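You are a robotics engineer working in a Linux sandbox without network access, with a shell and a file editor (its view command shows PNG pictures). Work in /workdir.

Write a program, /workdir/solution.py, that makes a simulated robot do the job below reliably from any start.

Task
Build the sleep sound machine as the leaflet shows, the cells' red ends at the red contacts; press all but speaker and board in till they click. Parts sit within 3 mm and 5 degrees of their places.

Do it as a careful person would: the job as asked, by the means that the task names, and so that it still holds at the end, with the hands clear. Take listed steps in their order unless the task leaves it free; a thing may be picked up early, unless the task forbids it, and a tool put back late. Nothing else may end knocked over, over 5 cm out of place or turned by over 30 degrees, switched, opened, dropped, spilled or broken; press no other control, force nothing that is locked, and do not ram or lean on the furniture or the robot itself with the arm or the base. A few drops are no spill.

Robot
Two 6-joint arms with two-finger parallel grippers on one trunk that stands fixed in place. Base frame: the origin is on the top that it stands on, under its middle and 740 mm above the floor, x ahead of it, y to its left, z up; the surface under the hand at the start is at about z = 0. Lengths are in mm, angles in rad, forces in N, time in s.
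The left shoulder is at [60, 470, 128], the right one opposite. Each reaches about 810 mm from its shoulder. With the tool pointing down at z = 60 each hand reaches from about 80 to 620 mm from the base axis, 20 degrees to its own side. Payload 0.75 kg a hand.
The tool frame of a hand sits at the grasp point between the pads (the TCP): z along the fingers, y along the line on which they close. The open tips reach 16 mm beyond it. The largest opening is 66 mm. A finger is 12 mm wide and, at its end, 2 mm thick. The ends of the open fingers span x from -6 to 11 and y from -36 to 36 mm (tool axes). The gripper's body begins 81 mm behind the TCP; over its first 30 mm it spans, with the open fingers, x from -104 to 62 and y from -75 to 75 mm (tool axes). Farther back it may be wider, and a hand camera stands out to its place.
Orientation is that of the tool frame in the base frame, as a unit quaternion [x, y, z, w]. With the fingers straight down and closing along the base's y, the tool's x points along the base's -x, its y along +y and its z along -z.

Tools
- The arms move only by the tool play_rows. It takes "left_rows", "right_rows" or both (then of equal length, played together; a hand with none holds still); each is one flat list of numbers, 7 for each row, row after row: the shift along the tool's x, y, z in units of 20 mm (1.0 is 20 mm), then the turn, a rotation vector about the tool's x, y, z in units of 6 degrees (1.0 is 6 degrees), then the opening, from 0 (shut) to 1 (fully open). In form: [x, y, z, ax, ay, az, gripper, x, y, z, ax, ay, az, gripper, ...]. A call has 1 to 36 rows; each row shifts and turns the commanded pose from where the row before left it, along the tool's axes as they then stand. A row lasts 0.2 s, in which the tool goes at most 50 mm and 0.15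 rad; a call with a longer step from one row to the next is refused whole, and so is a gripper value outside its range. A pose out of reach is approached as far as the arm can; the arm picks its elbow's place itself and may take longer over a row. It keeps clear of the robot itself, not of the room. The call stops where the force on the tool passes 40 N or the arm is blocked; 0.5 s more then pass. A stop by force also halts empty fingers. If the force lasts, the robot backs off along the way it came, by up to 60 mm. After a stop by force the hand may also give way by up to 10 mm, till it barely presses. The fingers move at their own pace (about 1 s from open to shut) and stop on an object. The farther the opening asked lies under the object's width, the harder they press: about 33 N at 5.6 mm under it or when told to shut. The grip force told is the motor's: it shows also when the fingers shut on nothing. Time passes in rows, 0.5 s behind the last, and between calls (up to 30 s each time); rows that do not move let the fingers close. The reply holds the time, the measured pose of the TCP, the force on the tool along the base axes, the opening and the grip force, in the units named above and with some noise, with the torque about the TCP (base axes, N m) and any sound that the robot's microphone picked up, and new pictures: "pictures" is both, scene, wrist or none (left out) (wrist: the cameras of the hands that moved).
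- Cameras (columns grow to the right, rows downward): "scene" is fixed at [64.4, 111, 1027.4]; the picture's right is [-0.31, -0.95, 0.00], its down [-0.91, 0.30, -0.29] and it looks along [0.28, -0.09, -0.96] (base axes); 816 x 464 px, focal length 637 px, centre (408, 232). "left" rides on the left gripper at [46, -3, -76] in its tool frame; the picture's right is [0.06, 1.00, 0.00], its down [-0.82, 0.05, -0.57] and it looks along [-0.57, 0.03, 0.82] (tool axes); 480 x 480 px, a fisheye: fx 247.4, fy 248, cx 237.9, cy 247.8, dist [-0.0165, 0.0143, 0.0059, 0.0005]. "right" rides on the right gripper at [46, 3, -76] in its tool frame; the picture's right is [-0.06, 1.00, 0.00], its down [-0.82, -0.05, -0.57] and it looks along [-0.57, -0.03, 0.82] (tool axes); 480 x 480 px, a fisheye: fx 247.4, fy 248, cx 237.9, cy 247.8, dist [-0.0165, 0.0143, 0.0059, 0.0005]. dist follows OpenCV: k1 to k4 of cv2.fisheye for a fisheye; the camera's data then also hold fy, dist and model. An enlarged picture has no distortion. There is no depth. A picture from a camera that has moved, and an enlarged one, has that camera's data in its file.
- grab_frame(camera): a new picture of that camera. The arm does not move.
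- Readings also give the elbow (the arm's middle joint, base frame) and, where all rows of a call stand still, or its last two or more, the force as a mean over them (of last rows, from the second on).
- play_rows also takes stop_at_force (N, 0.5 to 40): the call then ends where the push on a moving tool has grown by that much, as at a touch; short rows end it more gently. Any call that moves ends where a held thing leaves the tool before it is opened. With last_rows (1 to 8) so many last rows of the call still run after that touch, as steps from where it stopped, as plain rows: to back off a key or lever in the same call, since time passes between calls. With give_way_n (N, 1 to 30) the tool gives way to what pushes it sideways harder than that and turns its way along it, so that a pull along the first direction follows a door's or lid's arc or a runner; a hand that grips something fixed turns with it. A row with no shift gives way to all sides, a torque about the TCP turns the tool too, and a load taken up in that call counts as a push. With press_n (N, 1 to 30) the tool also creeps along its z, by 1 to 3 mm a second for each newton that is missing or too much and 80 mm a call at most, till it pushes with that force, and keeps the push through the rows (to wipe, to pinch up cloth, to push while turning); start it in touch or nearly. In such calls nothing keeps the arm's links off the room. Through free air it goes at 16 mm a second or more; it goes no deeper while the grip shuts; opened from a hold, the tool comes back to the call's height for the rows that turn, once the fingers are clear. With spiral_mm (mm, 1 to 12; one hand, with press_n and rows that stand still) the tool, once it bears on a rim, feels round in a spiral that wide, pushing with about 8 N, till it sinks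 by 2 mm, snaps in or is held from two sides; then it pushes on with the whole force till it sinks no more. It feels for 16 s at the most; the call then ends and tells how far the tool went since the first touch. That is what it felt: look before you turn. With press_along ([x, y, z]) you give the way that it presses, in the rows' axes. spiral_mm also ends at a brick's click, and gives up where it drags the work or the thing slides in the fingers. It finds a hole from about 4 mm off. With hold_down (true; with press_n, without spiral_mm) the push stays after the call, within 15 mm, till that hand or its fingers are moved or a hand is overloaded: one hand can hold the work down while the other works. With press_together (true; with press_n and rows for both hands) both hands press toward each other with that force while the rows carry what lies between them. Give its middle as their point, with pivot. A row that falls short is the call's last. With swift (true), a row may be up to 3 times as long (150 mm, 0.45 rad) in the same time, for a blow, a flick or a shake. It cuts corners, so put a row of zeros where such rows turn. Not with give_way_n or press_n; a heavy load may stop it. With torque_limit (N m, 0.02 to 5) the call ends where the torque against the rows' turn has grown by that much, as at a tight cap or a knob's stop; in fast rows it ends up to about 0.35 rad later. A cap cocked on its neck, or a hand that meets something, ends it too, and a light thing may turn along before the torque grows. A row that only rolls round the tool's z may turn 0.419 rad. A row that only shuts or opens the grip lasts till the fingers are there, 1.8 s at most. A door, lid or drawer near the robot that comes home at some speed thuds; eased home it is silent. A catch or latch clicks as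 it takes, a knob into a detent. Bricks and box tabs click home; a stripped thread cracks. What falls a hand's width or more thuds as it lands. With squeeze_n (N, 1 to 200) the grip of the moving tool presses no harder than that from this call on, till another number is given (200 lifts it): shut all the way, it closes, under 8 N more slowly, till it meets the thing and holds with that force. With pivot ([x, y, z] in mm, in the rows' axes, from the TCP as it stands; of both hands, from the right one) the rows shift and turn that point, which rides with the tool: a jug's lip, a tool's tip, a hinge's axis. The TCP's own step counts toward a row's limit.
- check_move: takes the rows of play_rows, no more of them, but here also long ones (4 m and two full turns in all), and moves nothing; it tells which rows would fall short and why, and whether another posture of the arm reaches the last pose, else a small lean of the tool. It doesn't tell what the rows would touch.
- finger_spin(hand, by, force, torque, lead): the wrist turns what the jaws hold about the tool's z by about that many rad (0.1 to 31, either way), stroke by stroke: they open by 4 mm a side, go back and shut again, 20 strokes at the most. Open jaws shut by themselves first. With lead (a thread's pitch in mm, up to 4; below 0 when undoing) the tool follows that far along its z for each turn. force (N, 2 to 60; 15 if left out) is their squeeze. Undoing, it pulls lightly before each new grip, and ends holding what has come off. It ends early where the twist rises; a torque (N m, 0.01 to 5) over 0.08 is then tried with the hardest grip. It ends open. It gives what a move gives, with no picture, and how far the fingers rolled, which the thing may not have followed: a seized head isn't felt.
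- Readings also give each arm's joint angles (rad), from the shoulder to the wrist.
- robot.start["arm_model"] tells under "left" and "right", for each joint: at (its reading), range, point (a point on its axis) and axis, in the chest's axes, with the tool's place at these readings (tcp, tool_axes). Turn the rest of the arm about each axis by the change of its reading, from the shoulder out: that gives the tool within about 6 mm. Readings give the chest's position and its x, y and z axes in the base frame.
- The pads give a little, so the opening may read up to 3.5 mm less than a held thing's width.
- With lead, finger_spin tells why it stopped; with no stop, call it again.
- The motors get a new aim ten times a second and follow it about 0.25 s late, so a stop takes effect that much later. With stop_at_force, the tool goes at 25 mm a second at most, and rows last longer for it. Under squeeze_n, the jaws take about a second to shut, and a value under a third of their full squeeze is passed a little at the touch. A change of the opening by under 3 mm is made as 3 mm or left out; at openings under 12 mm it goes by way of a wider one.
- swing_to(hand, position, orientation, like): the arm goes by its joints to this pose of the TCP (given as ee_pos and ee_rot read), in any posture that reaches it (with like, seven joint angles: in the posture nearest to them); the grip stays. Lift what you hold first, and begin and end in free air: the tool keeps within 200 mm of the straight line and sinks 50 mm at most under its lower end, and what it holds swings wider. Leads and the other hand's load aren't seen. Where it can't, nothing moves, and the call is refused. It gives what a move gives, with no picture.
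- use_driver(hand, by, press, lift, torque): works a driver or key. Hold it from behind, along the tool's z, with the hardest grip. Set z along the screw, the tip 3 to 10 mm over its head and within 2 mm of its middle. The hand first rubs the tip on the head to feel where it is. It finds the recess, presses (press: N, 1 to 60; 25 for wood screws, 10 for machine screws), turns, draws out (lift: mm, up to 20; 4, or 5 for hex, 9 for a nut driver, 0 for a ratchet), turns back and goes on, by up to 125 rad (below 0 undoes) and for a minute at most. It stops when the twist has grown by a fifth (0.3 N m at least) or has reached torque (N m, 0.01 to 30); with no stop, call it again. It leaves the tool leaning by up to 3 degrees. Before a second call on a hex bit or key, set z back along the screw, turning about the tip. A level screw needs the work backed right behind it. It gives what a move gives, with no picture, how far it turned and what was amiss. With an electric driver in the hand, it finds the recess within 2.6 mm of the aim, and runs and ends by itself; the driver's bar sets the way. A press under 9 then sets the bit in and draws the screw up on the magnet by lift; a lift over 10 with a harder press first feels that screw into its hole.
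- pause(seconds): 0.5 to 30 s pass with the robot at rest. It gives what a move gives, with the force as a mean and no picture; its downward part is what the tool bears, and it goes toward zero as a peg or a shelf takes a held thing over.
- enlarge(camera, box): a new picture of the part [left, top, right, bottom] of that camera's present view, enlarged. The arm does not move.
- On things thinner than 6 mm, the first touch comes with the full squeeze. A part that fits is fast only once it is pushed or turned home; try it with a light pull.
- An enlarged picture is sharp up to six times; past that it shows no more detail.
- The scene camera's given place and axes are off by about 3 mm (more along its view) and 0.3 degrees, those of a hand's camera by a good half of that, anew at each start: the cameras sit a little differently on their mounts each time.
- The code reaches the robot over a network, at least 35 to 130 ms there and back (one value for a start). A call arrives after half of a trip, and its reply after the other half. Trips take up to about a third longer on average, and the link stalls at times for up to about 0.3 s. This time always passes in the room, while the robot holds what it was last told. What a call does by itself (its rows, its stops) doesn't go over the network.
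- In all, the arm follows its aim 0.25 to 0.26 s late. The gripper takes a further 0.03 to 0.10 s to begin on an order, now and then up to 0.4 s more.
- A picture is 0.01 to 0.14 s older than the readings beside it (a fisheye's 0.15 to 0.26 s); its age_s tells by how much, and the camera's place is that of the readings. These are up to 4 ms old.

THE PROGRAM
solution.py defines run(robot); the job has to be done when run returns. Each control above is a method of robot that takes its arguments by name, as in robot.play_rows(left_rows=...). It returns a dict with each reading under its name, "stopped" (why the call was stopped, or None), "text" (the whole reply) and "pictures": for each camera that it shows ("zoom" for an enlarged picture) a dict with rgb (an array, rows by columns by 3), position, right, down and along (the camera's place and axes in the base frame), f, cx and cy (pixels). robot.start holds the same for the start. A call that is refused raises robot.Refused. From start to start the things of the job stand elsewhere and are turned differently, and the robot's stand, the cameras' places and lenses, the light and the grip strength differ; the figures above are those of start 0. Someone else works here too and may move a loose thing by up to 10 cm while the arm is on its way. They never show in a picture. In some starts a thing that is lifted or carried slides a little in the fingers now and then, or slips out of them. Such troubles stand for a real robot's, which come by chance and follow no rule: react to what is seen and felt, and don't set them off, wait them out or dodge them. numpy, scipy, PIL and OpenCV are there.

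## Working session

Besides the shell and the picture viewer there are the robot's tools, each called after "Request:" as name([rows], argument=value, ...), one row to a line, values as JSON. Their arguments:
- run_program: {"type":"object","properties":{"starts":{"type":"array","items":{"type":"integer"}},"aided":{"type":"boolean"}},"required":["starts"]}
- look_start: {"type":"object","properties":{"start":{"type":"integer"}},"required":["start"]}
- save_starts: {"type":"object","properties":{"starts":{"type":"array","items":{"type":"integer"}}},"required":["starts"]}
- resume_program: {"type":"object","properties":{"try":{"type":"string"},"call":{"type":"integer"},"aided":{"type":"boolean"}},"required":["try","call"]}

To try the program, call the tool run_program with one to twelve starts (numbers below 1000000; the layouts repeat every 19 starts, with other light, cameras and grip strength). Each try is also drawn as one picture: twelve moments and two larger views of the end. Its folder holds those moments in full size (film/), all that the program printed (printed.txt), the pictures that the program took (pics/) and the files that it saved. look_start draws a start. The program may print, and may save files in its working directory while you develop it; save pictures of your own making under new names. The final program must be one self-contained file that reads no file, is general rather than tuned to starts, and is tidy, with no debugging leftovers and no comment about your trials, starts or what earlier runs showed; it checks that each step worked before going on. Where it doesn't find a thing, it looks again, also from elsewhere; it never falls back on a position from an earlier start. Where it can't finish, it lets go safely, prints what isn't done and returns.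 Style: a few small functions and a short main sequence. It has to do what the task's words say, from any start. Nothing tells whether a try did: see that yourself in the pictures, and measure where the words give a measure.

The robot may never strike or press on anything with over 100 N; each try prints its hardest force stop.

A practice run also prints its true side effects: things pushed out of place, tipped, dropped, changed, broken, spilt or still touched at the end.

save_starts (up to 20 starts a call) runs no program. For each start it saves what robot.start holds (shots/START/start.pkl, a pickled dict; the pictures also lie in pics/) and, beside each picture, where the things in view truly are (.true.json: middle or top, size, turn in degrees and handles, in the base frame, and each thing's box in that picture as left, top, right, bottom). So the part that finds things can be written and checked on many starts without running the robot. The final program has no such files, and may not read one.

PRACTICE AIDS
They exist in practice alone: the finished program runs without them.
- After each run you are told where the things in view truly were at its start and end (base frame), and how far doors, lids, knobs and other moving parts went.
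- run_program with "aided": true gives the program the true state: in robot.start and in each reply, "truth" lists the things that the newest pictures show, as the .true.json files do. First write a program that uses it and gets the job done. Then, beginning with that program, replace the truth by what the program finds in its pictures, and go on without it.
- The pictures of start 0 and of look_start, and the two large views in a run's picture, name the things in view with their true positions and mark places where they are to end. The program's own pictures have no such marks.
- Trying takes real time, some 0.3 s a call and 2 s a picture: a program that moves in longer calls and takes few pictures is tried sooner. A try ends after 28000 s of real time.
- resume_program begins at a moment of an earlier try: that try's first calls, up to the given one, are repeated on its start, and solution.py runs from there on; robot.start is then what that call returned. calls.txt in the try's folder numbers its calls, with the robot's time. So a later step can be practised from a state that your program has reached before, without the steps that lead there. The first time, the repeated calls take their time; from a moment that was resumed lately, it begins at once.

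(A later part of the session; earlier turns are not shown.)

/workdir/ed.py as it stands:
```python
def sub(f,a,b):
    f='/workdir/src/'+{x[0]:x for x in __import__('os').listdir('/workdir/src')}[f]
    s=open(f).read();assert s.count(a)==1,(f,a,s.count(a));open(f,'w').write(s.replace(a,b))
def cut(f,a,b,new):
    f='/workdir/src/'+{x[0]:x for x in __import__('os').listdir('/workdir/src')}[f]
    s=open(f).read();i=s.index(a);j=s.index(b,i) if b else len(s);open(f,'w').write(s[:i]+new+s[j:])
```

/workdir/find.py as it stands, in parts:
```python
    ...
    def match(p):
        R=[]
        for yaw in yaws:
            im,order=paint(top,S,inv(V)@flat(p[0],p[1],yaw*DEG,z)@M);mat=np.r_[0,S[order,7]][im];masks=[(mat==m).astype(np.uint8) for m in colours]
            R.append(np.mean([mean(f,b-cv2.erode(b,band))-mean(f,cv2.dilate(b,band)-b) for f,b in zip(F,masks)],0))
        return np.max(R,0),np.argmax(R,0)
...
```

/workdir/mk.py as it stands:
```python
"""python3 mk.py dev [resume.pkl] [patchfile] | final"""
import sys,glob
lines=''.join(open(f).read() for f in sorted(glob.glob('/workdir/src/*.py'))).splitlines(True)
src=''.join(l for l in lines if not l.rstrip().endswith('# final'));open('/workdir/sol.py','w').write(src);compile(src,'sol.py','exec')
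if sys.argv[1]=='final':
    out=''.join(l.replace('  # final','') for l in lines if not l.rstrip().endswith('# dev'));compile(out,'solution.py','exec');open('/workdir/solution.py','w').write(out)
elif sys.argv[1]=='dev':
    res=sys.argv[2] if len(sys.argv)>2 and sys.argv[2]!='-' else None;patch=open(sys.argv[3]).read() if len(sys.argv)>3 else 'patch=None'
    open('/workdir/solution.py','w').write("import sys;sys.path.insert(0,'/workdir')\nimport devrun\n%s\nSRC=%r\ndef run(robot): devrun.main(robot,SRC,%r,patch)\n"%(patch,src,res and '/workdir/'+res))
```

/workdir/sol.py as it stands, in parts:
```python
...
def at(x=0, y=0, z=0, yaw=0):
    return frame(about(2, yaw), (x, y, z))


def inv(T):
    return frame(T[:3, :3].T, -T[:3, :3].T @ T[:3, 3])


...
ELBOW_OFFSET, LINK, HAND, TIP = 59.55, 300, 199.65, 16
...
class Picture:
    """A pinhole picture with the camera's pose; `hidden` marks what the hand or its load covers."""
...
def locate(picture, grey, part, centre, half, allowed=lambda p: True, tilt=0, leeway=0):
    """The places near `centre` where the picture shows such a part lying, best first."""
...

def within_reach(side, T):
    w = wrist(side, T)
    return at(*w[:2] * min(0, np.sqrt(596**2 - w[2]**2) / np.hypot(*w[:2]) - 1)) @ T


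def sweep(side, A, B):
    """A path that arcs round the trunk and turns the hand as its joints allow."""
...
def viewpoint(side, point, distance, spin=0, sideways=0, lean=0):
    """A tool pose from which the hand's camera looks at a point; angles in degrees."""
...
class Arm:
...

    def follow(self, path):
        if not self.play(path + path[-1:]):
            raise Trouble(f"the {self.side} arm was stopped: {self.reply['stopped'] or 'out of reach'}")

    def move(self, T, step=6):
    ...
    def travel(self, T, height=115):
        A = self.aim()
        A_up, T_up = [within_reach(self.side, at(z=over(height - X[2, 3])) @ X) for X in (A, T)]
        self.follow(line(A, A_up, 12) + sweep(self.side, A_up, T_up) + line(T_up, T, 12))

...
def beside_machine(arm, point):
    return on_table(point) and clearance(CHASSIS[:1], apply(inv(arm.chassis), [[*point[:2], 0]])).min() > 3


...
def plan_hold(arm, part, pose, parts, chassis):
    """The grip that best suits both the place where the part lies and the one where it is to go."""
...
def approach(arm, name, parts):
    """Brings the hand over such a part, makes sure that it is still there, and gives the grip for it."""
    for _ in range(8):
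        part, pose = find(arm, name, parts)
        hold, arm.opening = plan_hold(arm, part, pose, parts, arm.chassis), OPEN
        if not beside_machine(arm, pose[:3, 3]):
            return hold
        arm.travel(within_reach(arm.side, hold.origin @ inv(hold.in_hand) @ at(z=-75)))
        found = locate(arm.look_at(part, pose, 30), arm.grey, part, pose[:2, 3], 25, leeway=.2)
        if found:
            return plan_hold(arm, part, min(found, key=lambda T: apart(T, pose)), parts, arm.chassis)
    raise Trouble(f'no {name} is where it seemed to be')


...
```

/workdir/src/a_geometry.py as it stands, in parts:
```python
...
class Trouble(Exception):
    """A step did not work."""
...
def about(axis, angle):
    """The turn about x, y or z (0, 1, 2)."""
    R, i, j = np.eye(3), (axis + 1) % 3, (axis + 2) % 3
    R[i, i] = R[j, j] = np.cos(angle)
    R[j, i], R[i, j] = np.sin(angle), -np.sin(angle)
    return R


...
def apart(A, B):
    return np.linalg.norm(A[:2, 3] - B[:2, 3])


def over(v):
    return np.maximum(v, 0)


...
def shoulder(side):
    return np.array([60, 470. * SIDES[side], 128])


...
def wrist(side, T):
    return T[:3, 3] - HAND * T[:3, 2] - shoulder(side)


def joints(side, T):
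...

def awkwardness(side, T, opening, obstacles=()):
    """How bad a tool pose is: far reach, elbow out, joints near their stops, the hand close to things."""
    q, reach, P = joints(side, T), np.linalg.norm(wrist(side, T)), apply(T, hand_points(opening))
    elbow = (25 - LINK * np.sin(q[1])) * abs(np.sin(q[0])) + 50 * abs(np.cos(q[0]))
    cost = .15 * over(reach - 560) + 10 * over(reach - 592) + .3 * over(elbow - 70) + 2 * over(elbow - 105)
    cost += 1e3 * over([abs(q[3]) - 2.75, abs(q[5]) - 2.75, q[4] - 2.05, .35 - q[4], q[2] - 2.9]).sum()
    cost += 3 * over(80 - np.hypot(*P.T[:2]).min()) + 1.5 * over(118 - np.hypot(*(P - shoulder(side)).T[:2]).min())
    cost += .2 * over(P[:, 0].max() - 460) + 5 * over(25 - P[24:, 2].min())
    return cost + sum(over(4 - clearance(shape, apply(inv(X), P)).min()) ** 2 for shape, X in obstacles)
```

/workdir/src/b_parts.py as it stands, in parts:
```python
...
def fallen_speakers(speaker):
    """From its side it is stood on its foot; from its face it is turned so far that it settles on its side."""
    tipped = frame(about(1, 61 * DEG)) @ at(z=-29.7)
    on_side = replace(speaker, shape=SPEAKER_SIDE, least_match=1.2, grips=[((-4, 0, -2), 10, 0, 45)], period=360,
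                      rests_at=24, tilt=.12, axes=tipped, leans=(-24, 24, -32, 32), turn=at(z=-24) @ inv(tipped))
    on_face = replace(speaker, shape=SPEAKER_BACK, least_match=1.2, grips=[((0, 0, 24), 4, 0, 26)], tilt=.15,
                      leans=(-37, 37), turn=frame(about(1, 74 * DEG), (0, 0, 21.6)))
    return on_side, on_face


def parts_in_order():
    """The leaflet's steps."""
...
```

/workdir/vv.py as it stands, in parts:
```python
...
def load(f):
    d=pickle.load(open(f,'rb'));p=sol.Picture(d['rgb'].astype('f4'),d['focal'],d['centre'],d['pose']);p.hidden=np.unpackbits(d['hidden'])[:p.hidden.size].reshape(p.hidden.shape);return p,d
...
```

```bash
cd /workdir && cat src/c_vision.py; cat devrun.py; cat s10.py
```

```text
# ---------------------------------------------------------------- pictures

class Picture:
    """A pinhole picture with the camera's pose; `hidden` marks what the hand or its load covers."""

    def __init__(self, rgb, focal, centre, pose):
        self.rgb, self.focal, self.centre, self.pose = rgb, focal, np.array(centre) - .5, pose
        self.hidden = np.zeros(rgb.shape[:2], np.uint8)
        smooth = cv2.blur(rgb, (1, 7))
        self.grain = max(.5, np.median(np.linalg.norm(smooth[:, 2:] - smooth[:, :-2], axis=2)))

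    def pixels(self, T, points):
        P = apply(inv(self.pose) @ T, points)
        return self.centre + self.focal * P[..., :2] / np.maximum(P[..., 2:], 1)

    def shows(self, pixels):
        inside = ((pixels > 4) & (pixels < np.array(self.rgb.shape[1::-1]) - 5)).all(-1)
        return inside & (sample(self.hidden, pixels)[..., 0] == 0)

    def fill(self, image, T, points, value):
        hull = cv2.convexHull((np.clip(self.pixels(T, points), -5e3, 5e3) * 16).round().astype(np.int32))
        cv2.fillConvexPoly(image, hull, value, shift=4)

    def paint(self, shape, T):
        """Draws a shape from back to front. Gives the layer in each pixel, and the solids in the layers' order."""
        eye, layers = (inv(T) @ self.pose)[:3, 3], np.zeros_like(self.hidden)
        order = np.lexsort((-np.linalg.norm(shape[:, :2] - eye[:2], axis=1), shape[:, 6] > shape[:, 5],
                            np.round(shape[:, 5] * np.sign(eye[2] - shape[:, 5].mean()))))
        for layer, s in enumerate(shape[order], 1):
            rings = [np.c_[(outline(s) - inset * AROUND)[::4], np.full(45, z)]
                     for z, inset in ((s[5], 0), (s[6] - s[8], 0), (s[6], s[8]))]
            self.fill(layers, T, np.vstack(rings), layer)
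        return layers, order

    def hide(self, shape, T):
        self.hidden |= cv2.dilate(self.paint(shape, T)[0], np.ones((7, 7), np.uint8))

    def shrunk(self, point, most):
        """The picture with at most so many pixels to a millimetre at this point."""
        scale = min(1, most * np.linalg.norm(point - self.pose[:3, 3]) / self.focal)
        size = [round(n * scale) for n in self.rgb.shape[1::-1]]
        scale = size[0] / self.rgb.shape[1]
        small = Picture(cv2.resize(self.rgb, size, interpolation=cv2.INTER_AREA), self.focal * scale,
                        (self.centre + .5) * scale, self.pose)
        small.hidden = cv2.resize(self.hidden, size, interpolation=cv2.INTER_NEAREST_EXACT)
        return small

    def from_above(self, centre, half, scale):
        """The square around `centre` as the camera would see it if it looked straight down."""
        steps, eye = (np.arange(int(2 * half * scale)) + .5) / scale - half, self.pose[:3, 3]
        x, y = np.meshgrid(steps, -steps)
        pixels = self.pixels(at(*centre), np.dstack([x, y, 0 * x]))
        smooth = cv2.GaussianBlur(self.rgb, (0, 0), .45 * self.focal / np.linalg.norm(eye - centre) / scale)
        top = Picture(sample(smooth, pixels), scale * (eye - centre)[2], scale * (half + (eye - centre)[:2] * [1, -1]),
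                      frame(about(0, np.pi), eye))
        top.hidden[~self.shows(pixels)] = 1
        return top


def sample(image, pixels):
    where = pixels.reshape(len(pixels), -1, 2).astype(np.float32)
    values = cv2.remap(image, where, None, cv2.INTER_LINEAR, borderMode=cv2.BORDER_REPLICATE)
    return values.reshape(pixels.shape[:-1] + (-1,))


def fisheye_pixels(lens, P):
    off = np.hypot(P[..., :1], P[..., 1:2]) + 1e-9
    angle = np.arctan2(off, P[..., 2:])
    bent = angle * np.polyval([*lens['dist'][::-1], 1], angle**2)
    return np.array([lens['cx'], lens['cy']]) - .5 + bent * P[..., :2] / off * [lens['f'], lens['fy']]


# ---------------------------------------------------------------- measuring by edges

def rim_samples(solid, step):
    """Evenly spaced points on a solid's outline, each with its outward normal."""
    half, radius, rows = solid[2:4] - solid[4], solid[4], []
    on_arc = max(int(np.ceil(radius * np.pi / 2 / step)), 3 * (half.max() < .01))
    for k, corner in enumerate(half * [(1, 1), (-1, 1), (-1, -1), (1, -1)]):
        angles = ((np.arange(on_arc) + .5) / max(on_arc, 1) + k) * np.pi / 2
        rows += [[*corner, np.cos(a), np.sin(a)] for a in angles]
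        length, (nx, ny) = 2 * half[k % 2], [(0, 1), (-1, 0), (0, -1), (1, 0)][k]
        count = round(length / step)
        rows += [[*corner + np.array([-ny, nx]) * length * (i + .5) / count, nx, ny] for i in range(count)]
    rows = np.array(rows).reshape(-1, 4)
    return solid[:2] + rows[:, :2] + radius * rows[:, 2:], rows[:, 2:]


def solid_edges(solid, eye, step):
    """Points on the edges of a solid that face the eye, each followed by the edge's direction."""
    bottom, top, _, bevel, rounded = solid[5:]
    P, normal = rim_samples(solid, step)
    side = ((eye[:2] - P) * normal).sum(1)
    wall, lid, slope = side > 0, eye[2] > top, side + bevel + eye[2] - top > 0
    shows = np.not_equal if rounded else np.logical_or
    rims = [(top, bevel, shows(slope if bevel else wall, lid))]
    rims += [(bottom, 0, wall | (eye[2] < bottom))] * int(top > bottom)
    rims += [(top - bevel, 0, shows(wall, slope))] * int(bevel > 0)
    rows = [np.c_[P - inset * normal, 0 * side + z, -normal[:, 1], normal[:, 0], 0 * side][seen]
            for z, inset, seen in rims]
    ring, count = outline(solid), int((top - bevel - bottom) / step)
    facing = ((ring - eye[:2]) * AROUND).sum(1)
    for p in ring[facing * np.roll(facing, 1) < 0]:
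        rows += [[*p, bottom + (top - bevel - bottom) * (i + .5) / count, 0, 0, 1] for i in range(count)]
    return np.vstack(rows)


def visible_edges(picture, shape, T, step):
    """The edge points that the picture should show: on the shape, as pixels, their normals and contrast."""
    edges = [solid_edges(s, (inv(T) @ picture.pose)[:3, 3], step) for s in shape]
    owner, edges = np.repeat(np.arange(len(shape)), [len(e) for e in edges]), np.vstack(edges)
    pixels = picture.pixels(T, edges[:, :3])
    normals = (picture.pixels(T, edges[:, :3] + .1 * edges[:, 3:]) - pixels)[:, ::-1] * [1, -1]
    normals /= np.linalg.norm(normals, axis=1, keepdims=True) + 1e-9
    layers, order = picture.paint(shape, T)
    beside = [np.clip(pixels + d * normals, 0, len(layers) - 1).round().astype(int) for d in (1.6, -1.6)]
    outer, inner = [layers[p[:, 1], p[:, 0]] for p in beside]
    keep = picture.shows(pixels) & (np.maximum(outer, inner) <= np.argsort(order)[owner] + 1)
    contrast = CONTRAST[np.r_[PLAIN, shape[order, 7]].astype(int)]
    return edges[keep, :3], pixels[keep], normals[keep], (contrast[outer] - contrast[inner])[keep]


def steps_across(picture, pixels, normals, contrast, reach):
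    """The six clearest steps in colour along each normal: how far off they lie, and how much they count."""
    offsets, along = np.arange(-reach - 1.5, reach + 1.6, .5), normals[:, ::-1] * [-1, 1]
    grid = (pixels[:, None, None] + offsets[:, None, None] * normals[:, None, None]
            + np.arange(-3, 3.1, 1.5)[:, None] * along[:, None, None])
    profile = sample(picture.rgb, grid).mean(2)
    jump = np.linalg.norm(profile[:, 4:] - profile[:, :-4], axis=2)
    before, here, after = jump[:, :-2], jump[:, 1:-1], jump[:, 2:]
    change, sure = np.log((profile[:, 5:-1] + 8) / (profile[:, 1:-5] + 8)), np.linalg.norm(contrast, axis=1)[:, None]
    agrees = (change * contrast[:, None]).sum(2) / (np.linalg.norm(change, axis=2) * sure + 1e-9)
    size = here * np.where(sure > 0, np.clip(2.5 * agrees, 0, 1), 1) / picture.grain
    weight = ((here >= after) & (here > before)) * size**2 / (size**2 + 16) * (1 + np.minimum(size / 60, .5))
    where = offsets[3:-3] + .25 * np.clip((before - after) / np.minimum(before - 2 * here + after, -1e-9), -1, 1)
    best = np.argsort(-weight, axis=1)[:, :6]
    return np.take_along_axis(where, best, 1), np.take_along_axis(weight, best, 1)


def best_change(J, where, weight, prior, so_far, guesses, widths):
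    """Improves many guessed changes of pose at once, and keeps the one that puts most edges on steps."""
    cell, rows = max(np.abs(where).max() + 3, 6) / 60, np.arange(len(J))
    JJ = (J[:, :, None] * J[:, None]).reshape(len(J), -1)
    for width in widths:
        pull = weight[:, None] * np.exp(-.5 * ((np.arange(-60, 61)[:, None] * cell - where[:, None]) / width) ** 2)
        strength, nearest = pull.max(2) / (2 * width**2), np.take_along_axis(where, pull.argmax(2), 1)
        for _ in range(3):
            k = np.clip(np.round(guesses @ J.T / cell).astype(int) + 60, 0, 120)
            W = strength[rows, k]
            goal = (W * nearest[rows, k]) @ J - prior @ so_far
            guesses = np.linalg.solve((W @ JJ).reshape(-1, 6, 6) + prior, goal[..., None])[..., 0]
        hits = (weight * np.exp(-.5 * (((guesses @ J.T)[..., None] - where) / width) ** 2)).max(2)
        ranks = np.argsort((((guesses + so_far) @ prior) * (guesses + so_far)).sum(1) - hits.sum(1))
        guesses = guesses[ranks[:max(1, len(ranks) // 2)]]
    return guesses[0], hits[ranks[0]].mean(), (W[ranks[0]] @ JJ).reshape(6, 6)


def fit(picture, shape, start, doubt):
    """Lays a shape's edges on the picture's, near `start`. Gives the pose, the match and its precision."""
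    T, step = start, max(.5, np.ptp(corners(shape), axis=0).max() / 90)
    guesses = np.random.default_rng(0).multivariate_normal(np.zeros(6), doubt, 160) * (np.arange(160) > 0)[:, None]
    for widths in (None, (1.5, .8), (.8, .6)):
        points, pixels, normals, contrast = visible_edges(picture, shape, T, step)
        if len(points) < 25:
            return start, 0, np.zeros((6, 6))
        J = np.transpose([((picture.pixels(T @ to_pose(e), points) - pixels) * normals).sum(1) / 1e-4
                          for e in np.eye(6) * 1e-4])
        reach = 4 if widths else int(np.clip(2.5 * np.percentile((guesses @ J.T).std(0), 80), 5, 30))
        change, match, precision = best_change(
            J, *steps_across(picture, pixels, normals, contrast, reach), np.linalg.inv(doubt),
            to_vector(inv(start) @ T), guesses, widths or (reach / 5 + 1, reach / 12 + 1, 1.2, .8))
        T, guesses = T @ to_pose(change), np.zeros((1, 6))
    return T, match, precision


def measure(picture, part, pose, sigmas, about_frame=np.eye(4), shift=(0, 0, 0)):
    """A part's pose and how well it matches, given a guess, how far that may be off, and a likely shift."""
    start = pose @ part.axes
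    shift = np.r_[shift @ start[:3, :3], 0, 0, 0]
    T, match, _ = fit(picture, part.shape, start, spread(sigmas, inv(part.axes) @ about_frame) + np.outer(shift, shift))
    note('fit', picture, part.name, part.shape, start, T, match)  # dev
    return T @ inv(part.axes), match


# ---------------------------------------------------------------- finding by colour

def chroma(rgb):
    return np.log((rgb[..., ::2] + 4) / (rgb[..., 1:2] + 4))


def chroma_around(picture, part, pose):
    low, high = [f(apply(part.axes, corners(part.shape)), 0) for f in (np.min, np.max)]
    ring = outline(np.array(block(0, 0, *(high - low)[:2] / 2 + 6, 0, 0, PLAIN, 6)))
    pixels = picture.pixels(pose, np.c_[ring, np.full(len(ring), -part.rests_at)])
    shown = picture.shows(pixels)
    return np.median(chroma(sample(picture.rgb, pixels))[shown if shown.any() else ~shown], 0)


def likeness(rgb, grey, colour, size):
    """How much each pixel looks like a colour; dark is what is darker than its surroundings."""
    if colour == DARK:
        light = np.log(rgb.mean(2) + 4)
        return np.minimum((cv2.morphologyEx(light, cv2.MORPH_CLOSE, np.ones((int(size) | 1,) * 2)) - light) / .7, 2)
    (a, b, faintest), hue = HUES[colour], chroma(rgb) - grey
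    along, across = hue @ [a, b], np.abs(hue @ [-b, a])
    return np.clip(1.5 * np.minimum(along / faintest, 2 - across / (.3 * np.abs(along) + .03)) - 1, 0, 1)


def colour_matches(picture, grey, part, centre, half, yaws, allowed):
    """Up to three level poses within `half` of `centre` at which the part's coloured outline fits."""
    extent = apply(part.axes, corners(part.shape))
    width, length = np.sort(np.ptp(extent, axis=0)[:2])
    scale, band = min(1.2, 24 / width), cv2.getStructuringElement(cv2.MORPH_ELLIPSE, (9, 9))
    top = picture.from_above(centre + [0, 0, (extent[:, 2].min() + extent[:, 2].max()) / 2], half + length / 2, scale)
    size, shown = (fft.next_fast_len(len(top.rgb) + int(length * scale)),) * 2, 1. - top.hidden
    maps = [fft.rfft2(likeness(top.rgb, grey, colour, 2 * width * scale) * shown, size) for colour in part.colours]
    shown, steps = fft.rfft2(shown, size), fft.fftfreq(size[0], scale / size[0])
    shifts = np.dstack(np.meshgrid(steps, -steps, 0.))

    def mean_under(mask, spectrum):
        kernel = np.conj(fft.rfft2(mask.astype(np.float32), size))
        return fft.irfft2(spectrum * kernel, size) / np.maximum(fft.irfft2(shown * kernel, size), .6 * mask.sum() + 1)

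    def scores(T, within):
        layers, order = top.paint(part.shape, T @ part.axes)
        masks = [(np.r_[PLAIN, part.shape[order, 7]][layers] == colour).astype(np.uint8) for colour in part.colours]
        contrast = [mean_under(m - cv2.erode(m, band), f) - mean_under(cv2.dilate(m, band) - m, f)
                    for m, f in zip(masks, maps)]
        return np.mean(contrast, 0) * (np.abs(shifts).max(2) <= within)

    found, rough = [], np.max([scores(at(*centre, yaw), half) for yaw in yaws], 0)
    while len(found) < 3 and rough.max() > .25:
        shift = shifts[np.unravel_index(rough.argmax(), size)]
        rough[np.linalg.norm(shifts - shift, axis=2) < .7 * length] = 0
        if allowed(centre + shift):
            fine = np.array([scores(at(*centre + shift, yaw), 12) for yaw in yaws])
            k, row, column = np.unravel_index(fine.argmax(), fine.shape)
            found.append((fine.max(), at(*centre + shift + shifts[row, column], yaws[k])))
    return found


def locate(picture, grey, part, centre, half, allowed=lambda p: True, tilt=0, leeway=0):
    """The places near `centre` where the picture shows such a part lying, best first."""
    tilt, on_tray, found = max(tilt, part.tilt), 4 * (part.side is not None), []
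    yaws = np.arange(0, part.period or 1, 10) * DEG
    centre = np.r_[centre[:2], on_tray + part.rests_at]
    for colour_match, pose in colour_matches(picture, grey, part, centre, half, yaws, allowed):
        sight = pose[:3, 3] - picture.pose[:3, 3]
        if on_tray and (chroma_around(picture, part, pose) - grey) @ HUES[BLUE][:2] < .07:
            pose = at(*sight * on_tray / -sight[2]) @ pose
        sigmas, tries = np.array([2, 2, .3, tilt, tilt, .07 if part.period else 1e-3]), []
        depth = 100 * tilt * sight / np.linalg.norm(sight)
        for flip in (0, np.pi)[:1 + (part.period == 360 and len(part.colours) == 1)]:
            first, _ = measure(picture, part, pose @ at(yaw=flip), sigmas, shift=depth)
            tries.append(measure(picture, part, first, sigmas / 3, shift=depth / 3))
        pose, edge_match = max(tries, key=lambda t: t[1])
        note('match', part.name, colour_match, edge_match, pose)  # dev
        if colour_match + edge_match > part.least_match - leeway and all(apart(pose, T) > 10 for _, T in found):
            found.append((colour_match + edge_match, pose))
    return [pose for _, pose in sorted(found, key=lambda f: -f[0])]


"""dev wrapper: logs, pickles state"""
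import sys,pickle,os,time,traceback,numpy as np,cv2,importlib
sys.path.insert(0,'/workdir')
np.set_printoptions(suppress=True,precision=2,linewidth=220)
K=np.array([1,1,1,57.3,57.3,57.3])
class Proxy:
    def __init__(s,robot): s._r=robot;s.start=robot.start;s.Refused=robot.Refused;s.n=0;s.resumed=None;s.truth=robot.start.get('truth');s.last=robot.start
    def __getattr__(s,k):
        f=getattr(s._r,k)
        def g(**a):
            r=f(**a);s.n+=1;s.last=r if 'time' in r else s.last
            if r.get('pictures'): s.truth=r.get('truth')
            x=[l for l in r['text'].split('\n') if not l.startswith(('left_','right_','chest','time','stops so far','left joints','right joints','head pan')) and k!='enlarge']
            if x: print('   [%d]'%s.n,' | '.join(x)[:400])
            return r
        return g
def setup(sol,robot):
    sys.stdout=open('log.txt','w',buffering=1);P=Proxy(robot);pics=[];os.makedirs('dev',exist_ok=True)
    def note(kind,*a):
        if kind=='resume': return P.resumed
        if kind=='slid':
            if a[1]>1.05*a[0]: print('  slid %.2f %.2f'%a[:2],a[2]*K)
        elif kind=='look':
            arm,pic=a;pic.id=P.n;pic.meta=dict(side=arm.side,truth=P.truth,reading=arm.reading(),errors=arm.errors,width=arm.width(),grey=arm.grey,fits=[],chassis=arm.chassis)
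        elif kind=='fit':
            pic,name,S,T0,T,m=a
            if not hasattr(pic,'meta'): return
            pic.meta['fits'].append((name,S,T0,T,m,pic.pose))
            pickle.dump(dict(pic.meta,rgb=np.clip(pic.rgb+.5,0,255).astype('uint8'),focal=pic.focal,centre=pic.centre+.5,pose=pic.pose,hidden=np.packbits(pic.hidden>0)),open('dev/%04d.pkl'%pic.id,'wb'))
            if sys._getframe(2).f_code.co_name!='locate': print('  fit %d %s %.2f'%(pic.id,name,m),sol.to_vector(sol.inv(T0)@T)*K)
        elif kind=='match': print('  match %d %s %.2f+%.2f'%(P.n,*a[:3]),a[3][:3,3].round(1),'%.0f'%(sol.yaw_of(a[3])*57.3))
        elif kind=='cal':
            x,r=a
            if sys._getframe(2).f_code.co_name=='calibrate': print('cal',x[1:6]*57.3,x[6:9],x[9:12]*57.3,x[12:14],'%.1f'%(x[14]*57.3),'rms',r)
        elif kind=='survey': print('  survey',a[0],[(p.name,*T[:2,3].round().astype(int).tolist()) for p,T in a[1]])
        elif kind=='plan': print('  plan %s %.1f'%a[:2],'axis',a[2].in_hand[2,:3],'w',a[2].width)
        elif kind=='push':
            F,arm,T=a;h=arm.hold
            if h and h.seat is None: h=None
            d=sol.to_vector(sol.inv(arm.chassis@h.part.seat)@arm.pose()@h.in_hand@sol.inv(h.seat)@h.part.seat)*K if h else (arm.pose()-T)[:3,3]
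            print('  push',F,d,'F',np.array(arm.reply[arm.side+'_ft_force']),arm.width())
        elif kind in('held',): print('  held',a[0]*K,'%.2f'%a[1])
        elif kind=='seated': print('SEATED',a[0],a[1]*K,'%.2f'%a[2]);print('TRUTH',[(t['name'][-7:],t['centre'],t['yaw'],t['tilt'],t['foot_top_z']) for t in P.truth or [] if 'chassis' in t['name'] or a[0] in t['name'].split()[-1]])
        elif kind=='state':
            arms,parts=a;i=sum(p.placed for p in parts);print('=====',i,'call',P.n,'t %.0f'%P.last.get('time',0))
            pickle.dump(({h:{k:(v if k!='loose' else [(parts.index(p),T) for p,T in v]) for k,v in arm.__dict__.items() if k not in('robot','reply','hold')} for h,arm in arms.items()},[p.placed for p in parts],P.n),open('state%d.pkl'%i,'wb'))
        else: print('  ',kind,*a)
    sol.note=note;return P
def restore(sol,P,file):
    A,done,P.n=pickle.load(open(file,'rb'));parts=sol.parts_in_order();arms={}
    for p,d in zip(parts,done): p.placed=p.home=d
    for h,d in A.items():
        a=arms[h]=sol.Arm.__new__(sol.Arm);a.lag=np.zeros(6);a.clicked=False;a.snags=[];a.__dict__.update(d,robot=P,reply=P.start,hold=None,loose=[(parts[i],T) for i,T in d['loose']])
    return arms,parts
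def main(robot,source,resume=None,patch=None):
    import types
    sol=types.ModuleType('sol');sys.modules['sol']=sol;exec(compile(source,'sol.py','exec'),sol.__dict__);P=setup(sol,robot)
    if patch: patch(sol)
    try:
        if resume: P.resumed=restore(sol,P,resume)[::-1]
        sol.run(P)
    except Exception: traceback.print_exc(file=sys.stdout)
    print('END t %.0f calls %d'%(P.last.get('time',0),P.n))
import sys,glob,re
for d in sorted(sum([glob.glob('/workdir/runs/%s*'%a) for a in sys.argv[1:]],[])):
    L=open(d+'/log.txt').read();print('##',d.split('/')[-1],L.strip().split('\n')[-1])
    if 'Traceback' in L: print(L[L.index('Traceback'):][-500:])
    for sec in L.split('ROUND ')[2:]:
        o=[];last=None
        for l in sec.split('\n'):
            if l.startswith('FORM'):
                t=re.findall(r'\], (\d+)\)',l);t=t[0] if t else '-'
                if t!=last: o.append('<%s°>'%t)
                last=t
            elif l.startswith('TURN'): o.append('side' if '360' in l else 'face')
            elif l.startswith(('UPRIGHT','LOST')): o.append(l)
            elif l.startswith('speaker:'): o.append('!'+l[9:60])
            elif re.match(r'   \[\d+\] (stopped|left hand out)',l): o.append(l.strip()[:60])
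            elif l.startswith('  survey'): o.append('s')
        print('  ',sec[0],*o)
```

```bash
cd /workdir && python3 s10.py 049; grep -n "leant" runs/*/log.txt runs/*/printed.txt | cut -c1-260 | head -30; sed -n 20,75p runs/049_start0/log.txt | cut -c1-250
```

```text
## 049_start0 END t 678 calls 271
   1 <61°> s !the left arm was stopped: stopped in row 7 (left ha s !the left arm was stopped: stopped in row 8 (left ha s !the left arm was stopped: stopped in row 7 (left ha s !the left arm was stopped: stopped in row 8 (left ha s side <0°> s UPRIGHT
   2 <65°> s side <0°> s UPRIGHT
   3 <61°> s side <0°> s UPRIGHT
   4 <61°> s side <0°> s UPRIGHT
   5 <61°> s side <0°> s UPRIGHT
## 049_start8 END t 610 calls 251
   1 <61°> s side <0°> s UPRIGHT
   2 <61°> s side <0°> s UPRIGHT
   3 <62°> s side <0°> s UPRIGHT
   4 <61°> s side <0°> s UPRIGHT
   5 <61°> s side <0°> s UPRIGHT
runs/049_start0/log.txt:56:   [38] the left upper arm leant on something, up to 104 N | hardest press of base, trunk or arm so far: 103 N | stopped in row 7 (left hand): the arm was blocked (upper arm on something outside); the commanded pose is now the measur
runs/049_start0/log.txt:58:   [39] the left upper arm leant on something, up to 6 N | hardest press of base, trunk or arm so far: 103 N
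runs/049_start0/log.txt:59:   [40] the left upper arm leant on something, up to 44 N | hardest press of base, trunk or arm so far: 103 N | stopped in row 9 (left hand): the arm was blocked (upper arm on something outside); the commanded pose is now the measure
runs/049_start0/log.txt:75:   [43] the left upper arm leant on something, up to 49 N | hardest press of base, trunk or arm so far: 103 N | stopped in row 8 (left hand): the arm was blocked (upper arm on something outside); the commanded pose is now the measure
runs/049_start0/log.txt:77:   [44] the left upper arm leant on something, up to 4 N | hardest press of base, trunk or arm so far: 103 N
runs/049_start0/log.txt:78:   [45] the left upper arm leant on something, up to 46 N | hardest press of base, trunk or arm so far: 103 N | stopped in row 9 (left hand): the arm was blocked (upper arm on something outside); the commanded pose is now the measure
runs/049_start0/log.txt:94:   [48] the left upper arm leant on something, up to 42 N | hardest press of base, trunk or arm so far: 103 N | stopped in row 7 (left hand): the arm was blocked (upper arm on something outside); the commanded pose is now the measure
runs/049_start0/log.txt:96:   [49] the left upper arm leant on something, up to 7 N | hardest press of base, trunk or arm so far: 103 N
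runs/049_start0/log.txt:97:   [50] the left upper arm leant on something, up to 46 N | hardest press of base, trunk or arm so far: 103 N | stopped in row 10 (left hand): the arm was blocked (upper arm on something outside); the commanded pose is now the measur
runs/049_start0/log.txt:113:   [53] the left upper arm leant on something, up to 41 N | hardest press of base, trunk or arm so far: 103 N | stopped in row 8 (left hand): the arm was blocked (upper arm on something outside); the commanded pose is now the measur
runs/049_start0/log.txt:115:   [54] the left upper arm leant on something, up to 9 N | hardest press of base, trunk or arm so far: 103 N
runs/049_start0/log.txt:116:   [55] the left upper arm leant on something, up to 46 N | hardest press of base, trunk or arm so far: 103 N | stopped in row 10 (left hand): the arm was blocked (upper arm on something outside); the commanded pose is now the measu
runs/049_start0/log.txt:132:   [58] the left upper arm leant on something, up to 34 N | hardest press of base, trunk or arm so far: 103 N
  match 21 speaker 0.62+0.28 [344.6 348.4   4.7] -0
  match 21 speaker 0.58+0.33 [394.5 340.8   3.4] 0
  match 21 board 0.59+0.88 [372.5 351.   11.3] 169
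  survey (290, 270) [('cell', 294, 328), ('cell', 249, 327), ('speaker', 273, 222), ('board', 372, 351)]
  plan speaker 0.0 axis [ 0.  0. -1.] w 45
FORM 0 [([273.0, 222.0, 19.0], 0)]
  match 23 speaker 0.98+1.24 [272.7 222.8   3.7] -0
  plan speaker 0.0 axis [ 0.  0. -1.] w 45
  fit 25 speaker 1.14 [ 0.15  0.18  0.27  0.05 -0.08  0.  ]
   settle [ 1.56 -1.69  4.8 ]
   settle [ 0.36 -0.68  1.8 ]
   grasp [-0.73  1.03  1.31]
   width 42.9
  fit 30 speaker 0.64 [ 0.81  0.3  -0.8   0.76  0.9  -0.01]
  fit 30 speaker 1.19 [-0.13  0.03  0.11  0.09  0.17 -0.  ]
  slid 0.64 1.19 [-0.53 -0.14 -2.   -0.89 -0.33  0.04]
  held [-0.53 -0.14 -2.   -0.89 -0.33  0.04] 1.19
  fit 32 speaker 1.21 [-0.04 -0.03  0.07 -0.03  0.08 -0.  ]
  fit 32 speaker 1.21 [-0.02  0.01  0.03  0.03  0.01 -0.  ]
  held [ 0.01 -0.02 -0.07  0.03  0.08  0.  ] 1.21
UPRIGHT
ROUND 1
  match 37 cell 0.80+1.04 [248.4 327.6  10.8] -89
  match 37 cell 0.83+1.11 [293.4 328.5  10.5] 91
  match 37 cell 0.47+0.32 [249.3 291.2  11.1] 92
FORM 0 [([239.0, 217.0, 21.0], 61)]
  match 37 speaker 0.75+0.36 [234.  222.7   3.5] 0
  match 37 speaker 0.60+0.26 [340.3 347.4   4.4] -0
  match 37 speaker 0.49+0.21 [380.8 338.8   4.5] -0
FORM 1 [([239.0, 217.0, 21.0], 61)]
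  match 37 speaker 1.22+0.86 [229.3 226.2  25.4] 137
  match 37 speaker 0.56+0.31 [402.5  62.3  14. ] -127
  match 37 speaker 0.60+0.38 [342.9 368.8 -22.6] 167
  match 37 board 0.59+0.87 [372.  351.4  11.9] 169
  survey [272.93 222.81] [('cell', 293, 328), ('cell', 248, 328), ('speaker', 229, 226), ('board', 372, 351)]
  plan speaker 28.6 axis [-0.41  0.   -0.91] w 45
   [38] the left upper arm leant on something, up to 104 N | hardest press of base, trunk or arm so far: 103 N | stopped in row 7 (left hand): the arm was blocked (upper arm on something outside); the commanded pose is now the measured one
speaker: the left arm was stopped: stopped in row 7 (left hand): the arm was blocked (upper arm on something outside); the commanded pose is now the measured one
   [39] the left upper arm leant on something, up to 6 N | hardest press of base, trunk or arm so far: 103 N
   [40] the left upper arm leant on something, up to 44 N | hardest press of base, trunk or arm so far: 103 N | stopped in row 9 (left hand): the arm was blocked (upper arm on something outside); the commanded pose is now the measured one
   [41] hardest press of base, trunk or arm so far: 103 N
  match 42 cell 0.82+1.08 [248.5 327.3  11.2] -89
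  match 42 cell 0.81+0.94 [293.6 328.3  10.7] 91
  match 42 cell 0.45+0.33 [249.5 291.   11.2] 92
FORM 0 [([239.0, 217.0, 21.0], 61)]
  match 42 speaker 0.72+0.41 [235.4 219.5   3.7] 0
  match 42 speaker 0.59+0.26 [336.9 345.5   3.8] 0
  match 42 speaker 0.46+0.27 [368.4 342.6   4.2] -0
FORM 1 [([239.0, 217.0, 21.0], 61)]
  match 42 speaker 1.19+0.85 [230.  225.7  24.5] 138
  match 42 speaker 0.60+0.36 [366.7 347.2   2.8] -79
  match 42 speaker 0.56+0.32 [390.3 344.8  15. ] 24
  match 42 board 0.63+0.65 [366.2 349.6  25.9] 170
  survey [229.31 226.19] [('cell', 248, 327), ('cell', 294, 328), ('speaker', 230, 226), ('board', 366, 350)]
  plan speaker 23.1 axis [-0.41  0.   -0.91] w 45
   [43] the left upper arm leant on something, up to 49 N | hardest press of base, trunk or arm so far: 103 N | stopped in row 8 (left hand): the arm was blocked (upper arm on something outside); the commanded pose is now the measured one
```

```bash
cd /workdir && ls runs/049_start0 runs/049_start0/film; sed -n 25,50p runs/049_start0/calls.txt | cut -c1-300; cat runs/049_start0/printed.txt | head -20
```

```text
runs/049_start0:
calls.txt
dev
film
film.png
log.txt
pics
printed.txt
solution.py

runs/049_start0/film:
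00_0s.png
01_23s.png
02_55s.png
03_79s.png
04_124s.png
05_181s.png
06_229s.png
07_291s.png
08_372s.png
09_441s.png
10_562s.png
11_678s.png
25 66.7 s enlarge
26 69.8 s play_rows
27 73.0 s play_rows
28 79.1 s play_rows
29 80.6 s play_rows
30 80.7 s enlarge
31 83.3 s play_rows
32 83.4 s enlarge
33 90.1 s play_rows
34 91.2 s play_rows
35 93.6 s play_rows
36 98.0 s play_rows
37 98.1 s enlarge
38 108.7 s play_rows
39 109.5 s play_rows
40 111.7 s play_rows
41 113.8 s play_rows
42 113.8 s enlarge
43 123.7 s play_rows
44 124.5 s play_rows
45 126.8 s play_rows
46 128.8 s play_rows
47 128.9 s enlarge
48 139.2 s play_rows
49 139.9 s play_rows
50 142.3 s play_rows
```

```bash
cd /workdir && python3 mk.py sol; cat > t12.py <<'E'
import pickle,numpy as np,sol as s
np.set_printoptions(suppress=True,precision=2,linewidth=200)
d=pickle.load(open('runs/049_start0/dev/0037.pkl','rb'))
parts=s.parts_in_order();side=parts[2].fallen[0]
class A: pass
arm=A();arm.side='left';arm.loose=[];arm.snags=[]
pose=s.at(229.3,226.2,25.4,yaw=137*s.DEG)
h=s.plan_hold(arm,side,pose,parts,d['chassis'])
def el(T):
    q=s.joints('left',T);e=(25 - s.LINK * np.sin(q[1])) * abs(np.sin(q[0])) + 50 * abs(np.cos(q[0]))
    R=s.about(2,-q[0])@s.about(1,q[1]);p=s.shoulder('left')+R@[s.ELBOW_OFFSET,0,s.LINK]
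    return q,round(e),p,s.wrist('left',T),round(s.awkwardness('left',T,56),1)
G=h.origin@s.inv(h.in_hand)
print('grip',G[:3,3],*el(G))
T=G@s.at(z=-75);print('approach',T[:3,3],*el(T))
Tu=s.at(z=s.over(115-T[2,3]))@T;print('up',Tu[:3,3],*el(Tu))
A0=d['reading'];print('from',A0[:3,3],*el(A0))
for X in s.sweep('left',A0,Tu): print(X[:3,3],*el(X))
E
python3 t12.py; grep -n -i "wall\|elbow" start0/* 2>/dev/null | head
```

```text
grip [232.04 223.64  32.08] [ 1.04 -0.14  2.53 -0.33  0.37  0.57] 83 [ 68.44 455.69 433.4 ] [ 112.65 -190.97   86.47] 4.0
approach [209.73 244.45 100.6 ] [ 1.08 -0.43  2.5  -0.21  0.69  0.47] 156 [ 26.53 533.04 425.41] [  90.34 -170.17  154.99] 128.6
up [209.73 244.45 115.  ] [ 1.08 -0.46  2.46 -0.2   0.75  0.45] 163 [ 22.66 540.34 423.3 ] [  90.34 -170.17  169.39] 143.9
from [287.8 212.  231.9] [ 0.85  0.01  1.55  0.    1.68 -0.01] 49 [102.13 422.47 427.19] [ 241.13 -272.    302.61] 0.0
[272.78 220.19 209.1 ] [ 0.89 -0.1   1.75 -0.04  1.49  0.07] 74 [ 78.59 447.2  432.44] [ 207.56 -254.59  280.63] 1.2
[257.22 227.64 185.72] [ 0.93 -0.21  1.94 -0.07  1.31  0.16] 99 [ 58.35 472.23 433.84] [ 174.26 -235.6   255.94] 8.7
[241.16 234.3  161.76] [ 0.99 -0.3   2.13 -0.12  1.12  0.26] 123 [ 41.93 497.25 432.1 ] [ 142.34 -214.72  228.47] 52.1
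[224.66 240.09 137.21] [ 1.04 -0.39  2.31 -0.16  0.93  0.36] 146 [ 29.77 521.31 428.  ] [ 113.03 -191.86  198.28] 104.0
[209.73 244.45 115.  ] [ 1.08 -0.46  2.46 -0.2   0.75  0.45] 163 [ 22.66 540.34 423.3 ] [  90.34 -170.17  169.39] 143.9
```

View /workdir/runs/049_start0/film/04_124s.png

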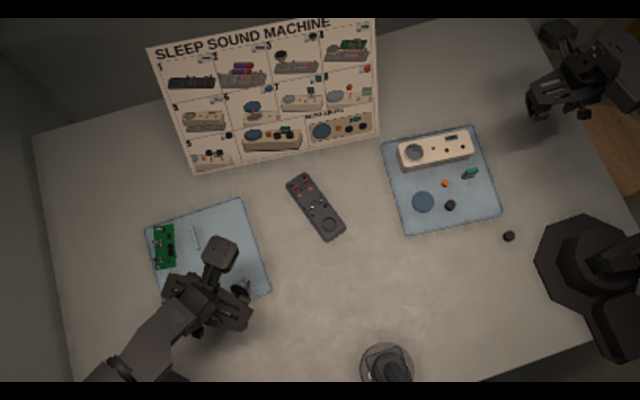

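```bash
cd /workdir && ls runs | sed 's/_start.*//' | uniq -c | tail -22; cat > t13.py <<'E'
import pickle,numpy as np,sol as s,glob,sys
np.set_printoptions(suppress=True,precision=2,linewidth=200)
for d in sorted(sum([glob.glob('runs/%s_*'%a) for a in sys.argv[1:]],[])):
    best={}
    for f in sorted(glob.glob(d+'/dev/*.pkl')):
        D=pickle.load(open(f,'rb'));T=D['reading'];q=s.joints(D['side'],T)
        e=(25 - s.LINK * np.sin(q[1])) * abs(np.sin(q[0])) + 50 * abs(np.cos(q[0]))
        if e>best.get(D['side'],(-999,))[0]: best[D['side']]=(round(e),f[-8:-4],q[:2],T[:3,3].round(),D['fits'][0][0])
    print(d,*[(k,*v) for k,v in sorted(best.items())])
E
python3 t13.py 044 045 046 047 2>&1 | sed 's/array//g' | cut -c1-220
```

```text
      3 028
      1 029
      6 030
      1 031
      1 032
      8 033
      2 034
      4 035
      1 036
     12 037
      1 038
      1 039
      1 040
     12 041
     12 042
     12 043
      4 044
      2 045
     12 046
      1 047
     12 048
      2 049
runs/044_start104 ('left', 84, '0023', ([ 0.9 , -0.14]), ([239., 235., 104.]), 'cell') ('right', 85, '0850', ([ 0.61, -0.17]), ([ 288., -305.,  116.]), 'cartridge')
runs/044_start113 ('left', 111, '0023', ([ 0.65, -0.31]), ([211., 323., 105.]), 'cell') ('right', 81, '0723', ([ 0.9 , -0.13]), ([ 241., -233.,  114.]), 'cartridge')
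runs/044_start45 ('left', 75, '0139', ([ 0.95, -0.11]), ([240., 229., 105.]), 'speaker') ('right', 81, '0452', ([ 0.8 , -0.13]), ([ 268., -260.,  110.]), 'cartridge')
runs/044_start52 ('left', 112, '0023', ([ 0.64, -0.33]), ([257., 334., 102.]), 'cell') ('right', 90, '0917', ([ 0.83, -0.17]), ([ 232., -292.,  102.]), 'knob')
runs/045_start104 ('right', 86, '0063', ([ 0.6 , -0.18]), ([ 288., -311.,  112.]), 'cartridge')
runs/045_start45 ('right', 85, '0023', ([ 0.8 , -0.15]), ([ 269., -260.,  115.]), 'cartridge')
runs/046_start125 ('left', 87, '0042', ([ 0.77, -0.16]), ([262., 302., 101.]), 'cell') ('right', 89, '0333', ([ 0.85, -0.17]), ([ 226., -285.,  101.]), 'knob')
runs/046_start126 ('left', 81, '0051', ([ 0.32, -0.27]), ([244., 307.,  59.]), 'cell') ('right', 71, '0203', ([ 0.8 , -0.08]), ([ 294., -227.,  234.]), 'cover')
runs/046_start127 ('left', 96, '0042', ([ 0.9, -0.2]), ([218., 322., 101.]), 'cell') ('right', 104, '0292', ([ 0.95, -0.23]), ([ 250., -225.,   99.]), 'button')
runs/046_start128 ('left', 113, '0042', ([ 0.64, -0.33]), ([256., 334., 103.]), 'cell') ('right', 87, '0335', ([ 0.82, -0.16]), ([ 236., -290.,  102.]), 'knob')
runs/046_start129 ('left', 92, '0140', ([ 0.97, -0.18]), ([222., 243., 103.]), 'speaker') ('right', 95, '0324', ([ 1.05, -0.19]), ([ 205., -202.,  102.]), 'knob')
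runs/046_start130 ('left', 102, '0042', ([ 0.62, -0.27]), ([260., 293., 103.]), 'cell') ('right', 70, '0197', ([ 0.8 , -0.08]), ([ 286., -224.,  237.]), 'cover')
runs/046_start131 ('left', 91, '0141', ([ 0.92, -0.17]), ([225., 249., 103.]), 'speaker') ('right', 91, '0260', ([ 0.77, -0.18]), ([ 262., -268.,  110.]), 'cartridge')
runs/046_start132 ('left', 111, '0042', ([ 0.65, -0.32]), ([211., 322., 105.]), 'cell') ('right', 81, '0259', ([ 0.8 , -0.13]), ([ 263., -251.,  111.]), 'cartridge')
runs/046_start133 ('left', 100, '0060', ([ 0.76, -0.23]), ([248., 316., 103.]), 'cell') ('right', 73, '0384', ([ 0.84, -0.1 ]), ([ 172., -332.,   54.]), 'knob')
runs/046_start134 ('left', 80, '0142', ([ 0.97, -0.13]), ([223., 232., 103.]), 'speaker') ('right', 83, '0280', ([ 0.75, -0.14]), ([ 273., -269.,  111.]), 'cartridge')
runs/046_start135 ('left', 128, '0042', ([ 0.86, -0.34]), ([172., 289., 104.]), 'cell') ('right', 81, '0247', ([ 1.17, -0.14]), ([ 172., -202.,  100.]), 'grille')
runs/046_start136 ('left', 108, '0042', ([ 0.73, -0.27]), ([217., 326., 101.]), 'cell') ('right', 86, '0374', ([ 1.11, -0.15]), ([ 168., -238.,  101.]), 'knob')
runs/047_start5 ('left', 68, '0013', ([ 1.38, -0.12]), ([195., 129.,  90.]), 'cal')
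```

```bash
cd /workdir && cp -r src src_v5 && cat > /tmp/e1.py <<'E'
from ed import *
sub('a', '''def awkwardness(side, T, opening, obstacles=()):''', '''def elbow_out(q):
    """How far the elbow stands out sideways beyond the shoulder, where there may be a wall."""
    return (25 - LINK * np.sin(q[1])) * abs(np.sin(q[0])) + 50 * abs(np.cos(q[0]))


def awkwardness(side, T, opening, obstacles=()):''')
sub('a', '''    elbow = (25 - LINK * np.sin(q[1])) * abs(np.sin(q[0])) + 50 * abs(np.cos(q[0]))
    cost = .15 * over(reach - 560) + 10 * over(reach - 592) + .3 * over(elbow - 70) + 2 * over(elbow - 105)
''', '''    cost = over([reach - 560, reach - 592, elbow_out(q) - 70, elbow_out(q) - 105]) @ [.15, 10, .3, 2]
''')
sub('d', '''def within_reach(side, T):
    w = wrist(side, T)
    return at(*w[:2] * min(0, np.sqrt(596**2 - w[2]**2) / np.hypot(*w[:2]) - 1)) @ T
''', '''def within_reach(side, T):
    """The pose, shifted so that the arm is not stretched and its elbow not drawn back behind the shoulder."""
    w = wrist(side, T)
    out, nearest = np.hypot(*w[:2]), np.sqrt(over(LINK**2 - (w[2] - 306)**2))
    return at(*w[:2] * (np.clip(out, nearest, np.sqrt(596**2 - w[2]**2)) / out - 1)) @ T
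''')
sub('d', '''    def follow(self, path):
        if not self.play''', '''    def follow(self, path):
        if elbow_out(joints(self.side, path[-1])) > 128:
            raise Trouble(f'the {self.side} elbow would swing out too far')
        if not self.play''')
sub('b', "leans=(-24, 24, -32, 32), turn=at(z=-24) @ inv(tipped))", "leans=speaker.leans[3:], turn=at(z=-24) @ inv(tipped))")
E
PYTHONPATH=. python3 /tmp/e1.py && python3 mk.py sol && python3 t12.py; cat > t14.py <<'E'
"""false scores of the fallen forms on logged survey pictures"""
import pickle,numpy as np,sol as s,glob,sys,re
from multiprocessing import Pool
def one(f):
    D=pickle.load(open(f,'rb'))
    if D['grey'] is None: return []
    pic=s.Picture(D['rgb'].astype(np.float32),D['focal'],D['centre'],D['pose']);pic.hidden=np.unpackbits(D['hidden'])[:D['rgb'][...,0].size].reshape(D['rgb'].shape[:2])
    e,v=pic.pose[:3,3],pic.pose[:3,:3]@[-.15,0,.99];place=(e-v*e[2]/v[2])[:2]
    class A: chassis=D['chassis']
    sp=s.parts_in_order()[2];out=[]
    for k,kind in enumerate((sp,*sp.fallen)):
        s.note=lambda w,*a: out.append((f,D['side'],k,round(a[1],2),round(a[2],2),a[3][:3,3].round().tolist())) if w=='match' else None
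        s.locate(pic,D['grey'],kind,place,150,lambda p:s.beside_machine(A,p))
    return out
if __name__=='__main__':
    F=[]
    for d in sorted(sum([glob.glob('runs/%s_*'%a) for a in sys.argv[1:]],[])):
        last=None
        for l in open(d+'/log.txt'):
            m=re.match(r'  match (\d+)',l)
            if m: last=m[1]
            if l.startswith('  survey') and last: F.append(d+'/dev/%04d.pkl'%int(last));last=None
    print(len(F))
    R=sum(Pool(8).map(one,F),[]);pickle.dump(R,open('fallen_scores.pkl','wb'))
E
nproc; OMP_NUM_THREADS=1 OPENBLAS_NUM_THREADS=1 timeout 560 python3 t14.py 041 042 043 046
```

```text
grip [232.04 223.64  32.08] [ 1.04 -0.14  2.53 -0.33  0.37  0.57] 83 [ 68.44 455.69 433.4 ] [ 112.65 -190.97   86.47] 4.0
approach [209.73 244.45 100.6 ] [ 1.08 -0.43  2.5  -0.21  0.69  0.47] 156 [ 26.53 533.04 425.41] [  90.34 -170.17  154.99] 128.6
up [209.73 244.45 115.  ] [ 1.08 -0.46  2.46 -0.2   0.75  0.45] 163 [ 22.66 540.34 423.3 ] [  90.34 -170.17  169.39] 143.9
from [287.8 212.  231.9] [ 0.85  0.01  1.55  0.    1.68 -0.01] 49 [102.13 422.47 427.19] [ 241.13 -272.    302.61] 0.0
[272.78 220.19 209.1 ] [ 0.89 -0.1   1.75 -0.04  1.49  0.07] 74 [ 78.59 447.2  432.44] [ 207.56 -254.59  280.63] 1.2
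[258.85 225.43 185.72] [ 0.93 -0.2   1.93 -0.07  1.31  0.16] 97 [ 59.99 470.02 433.85] [ 175.9  -237.81  255.94] 8.0
[258.95 207.46 161.76] [ 0.99 -0.2   2.03 -0.12  1.12  0.26] 97 [ 59.98 470.03 433.85] [ 160.13 -241.55  228.47] 8.2
[253.75 190.71 137.21] [ 1.04 -0.2   2.13 -0.16  0.91  0.37] 97 [ 59.97 470.05 433.85] [ 142.12 -241.24  198.28] 8.2
[244.63 178.71 115.  ] [ 1.08 -0.2   2.24 -0.2   0.71  0.46] 97 [ 59.96 470.07 433.85] [ 125.24 -235.91  169.39] 8.2
2Traceback (most recent call last):
  File "/workdir/t14.py", line 19, in <module>
    for l in open(d+'/log.txt'):
             ~~~~^^^^^^^^^^^^^^
FileNotFoundError: [Errno 2] No such file or directory: 'runs/043_start113/log.txt'
```

```bash
cd /workdir && cat > /tmp/e1.py <<'E'
from ed import *
sub('e', '''        arm.travel(within_reach(arm.side, hold.origin @ inv(hold.in_hand) @ at(z=-75)))
''', '''        behind = hold.origin @ inv(hold.in_hand) @ at(z=-75)
        view = within_reach(arm.side, behind)
        arm.travel(view if apart(view, behind) < 45 else viewpoint(arm.side, pose[:3, 3], 170))
''')
E
PYTHONPATH=. python3 /tmp/e1.py && python3 mk.py sol; OMP_NUM_THREADS=1 OPENBLAS_NUM_THREADS=1 timeout 570 python3 t14.py 041 042 046
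```

```text
125
```

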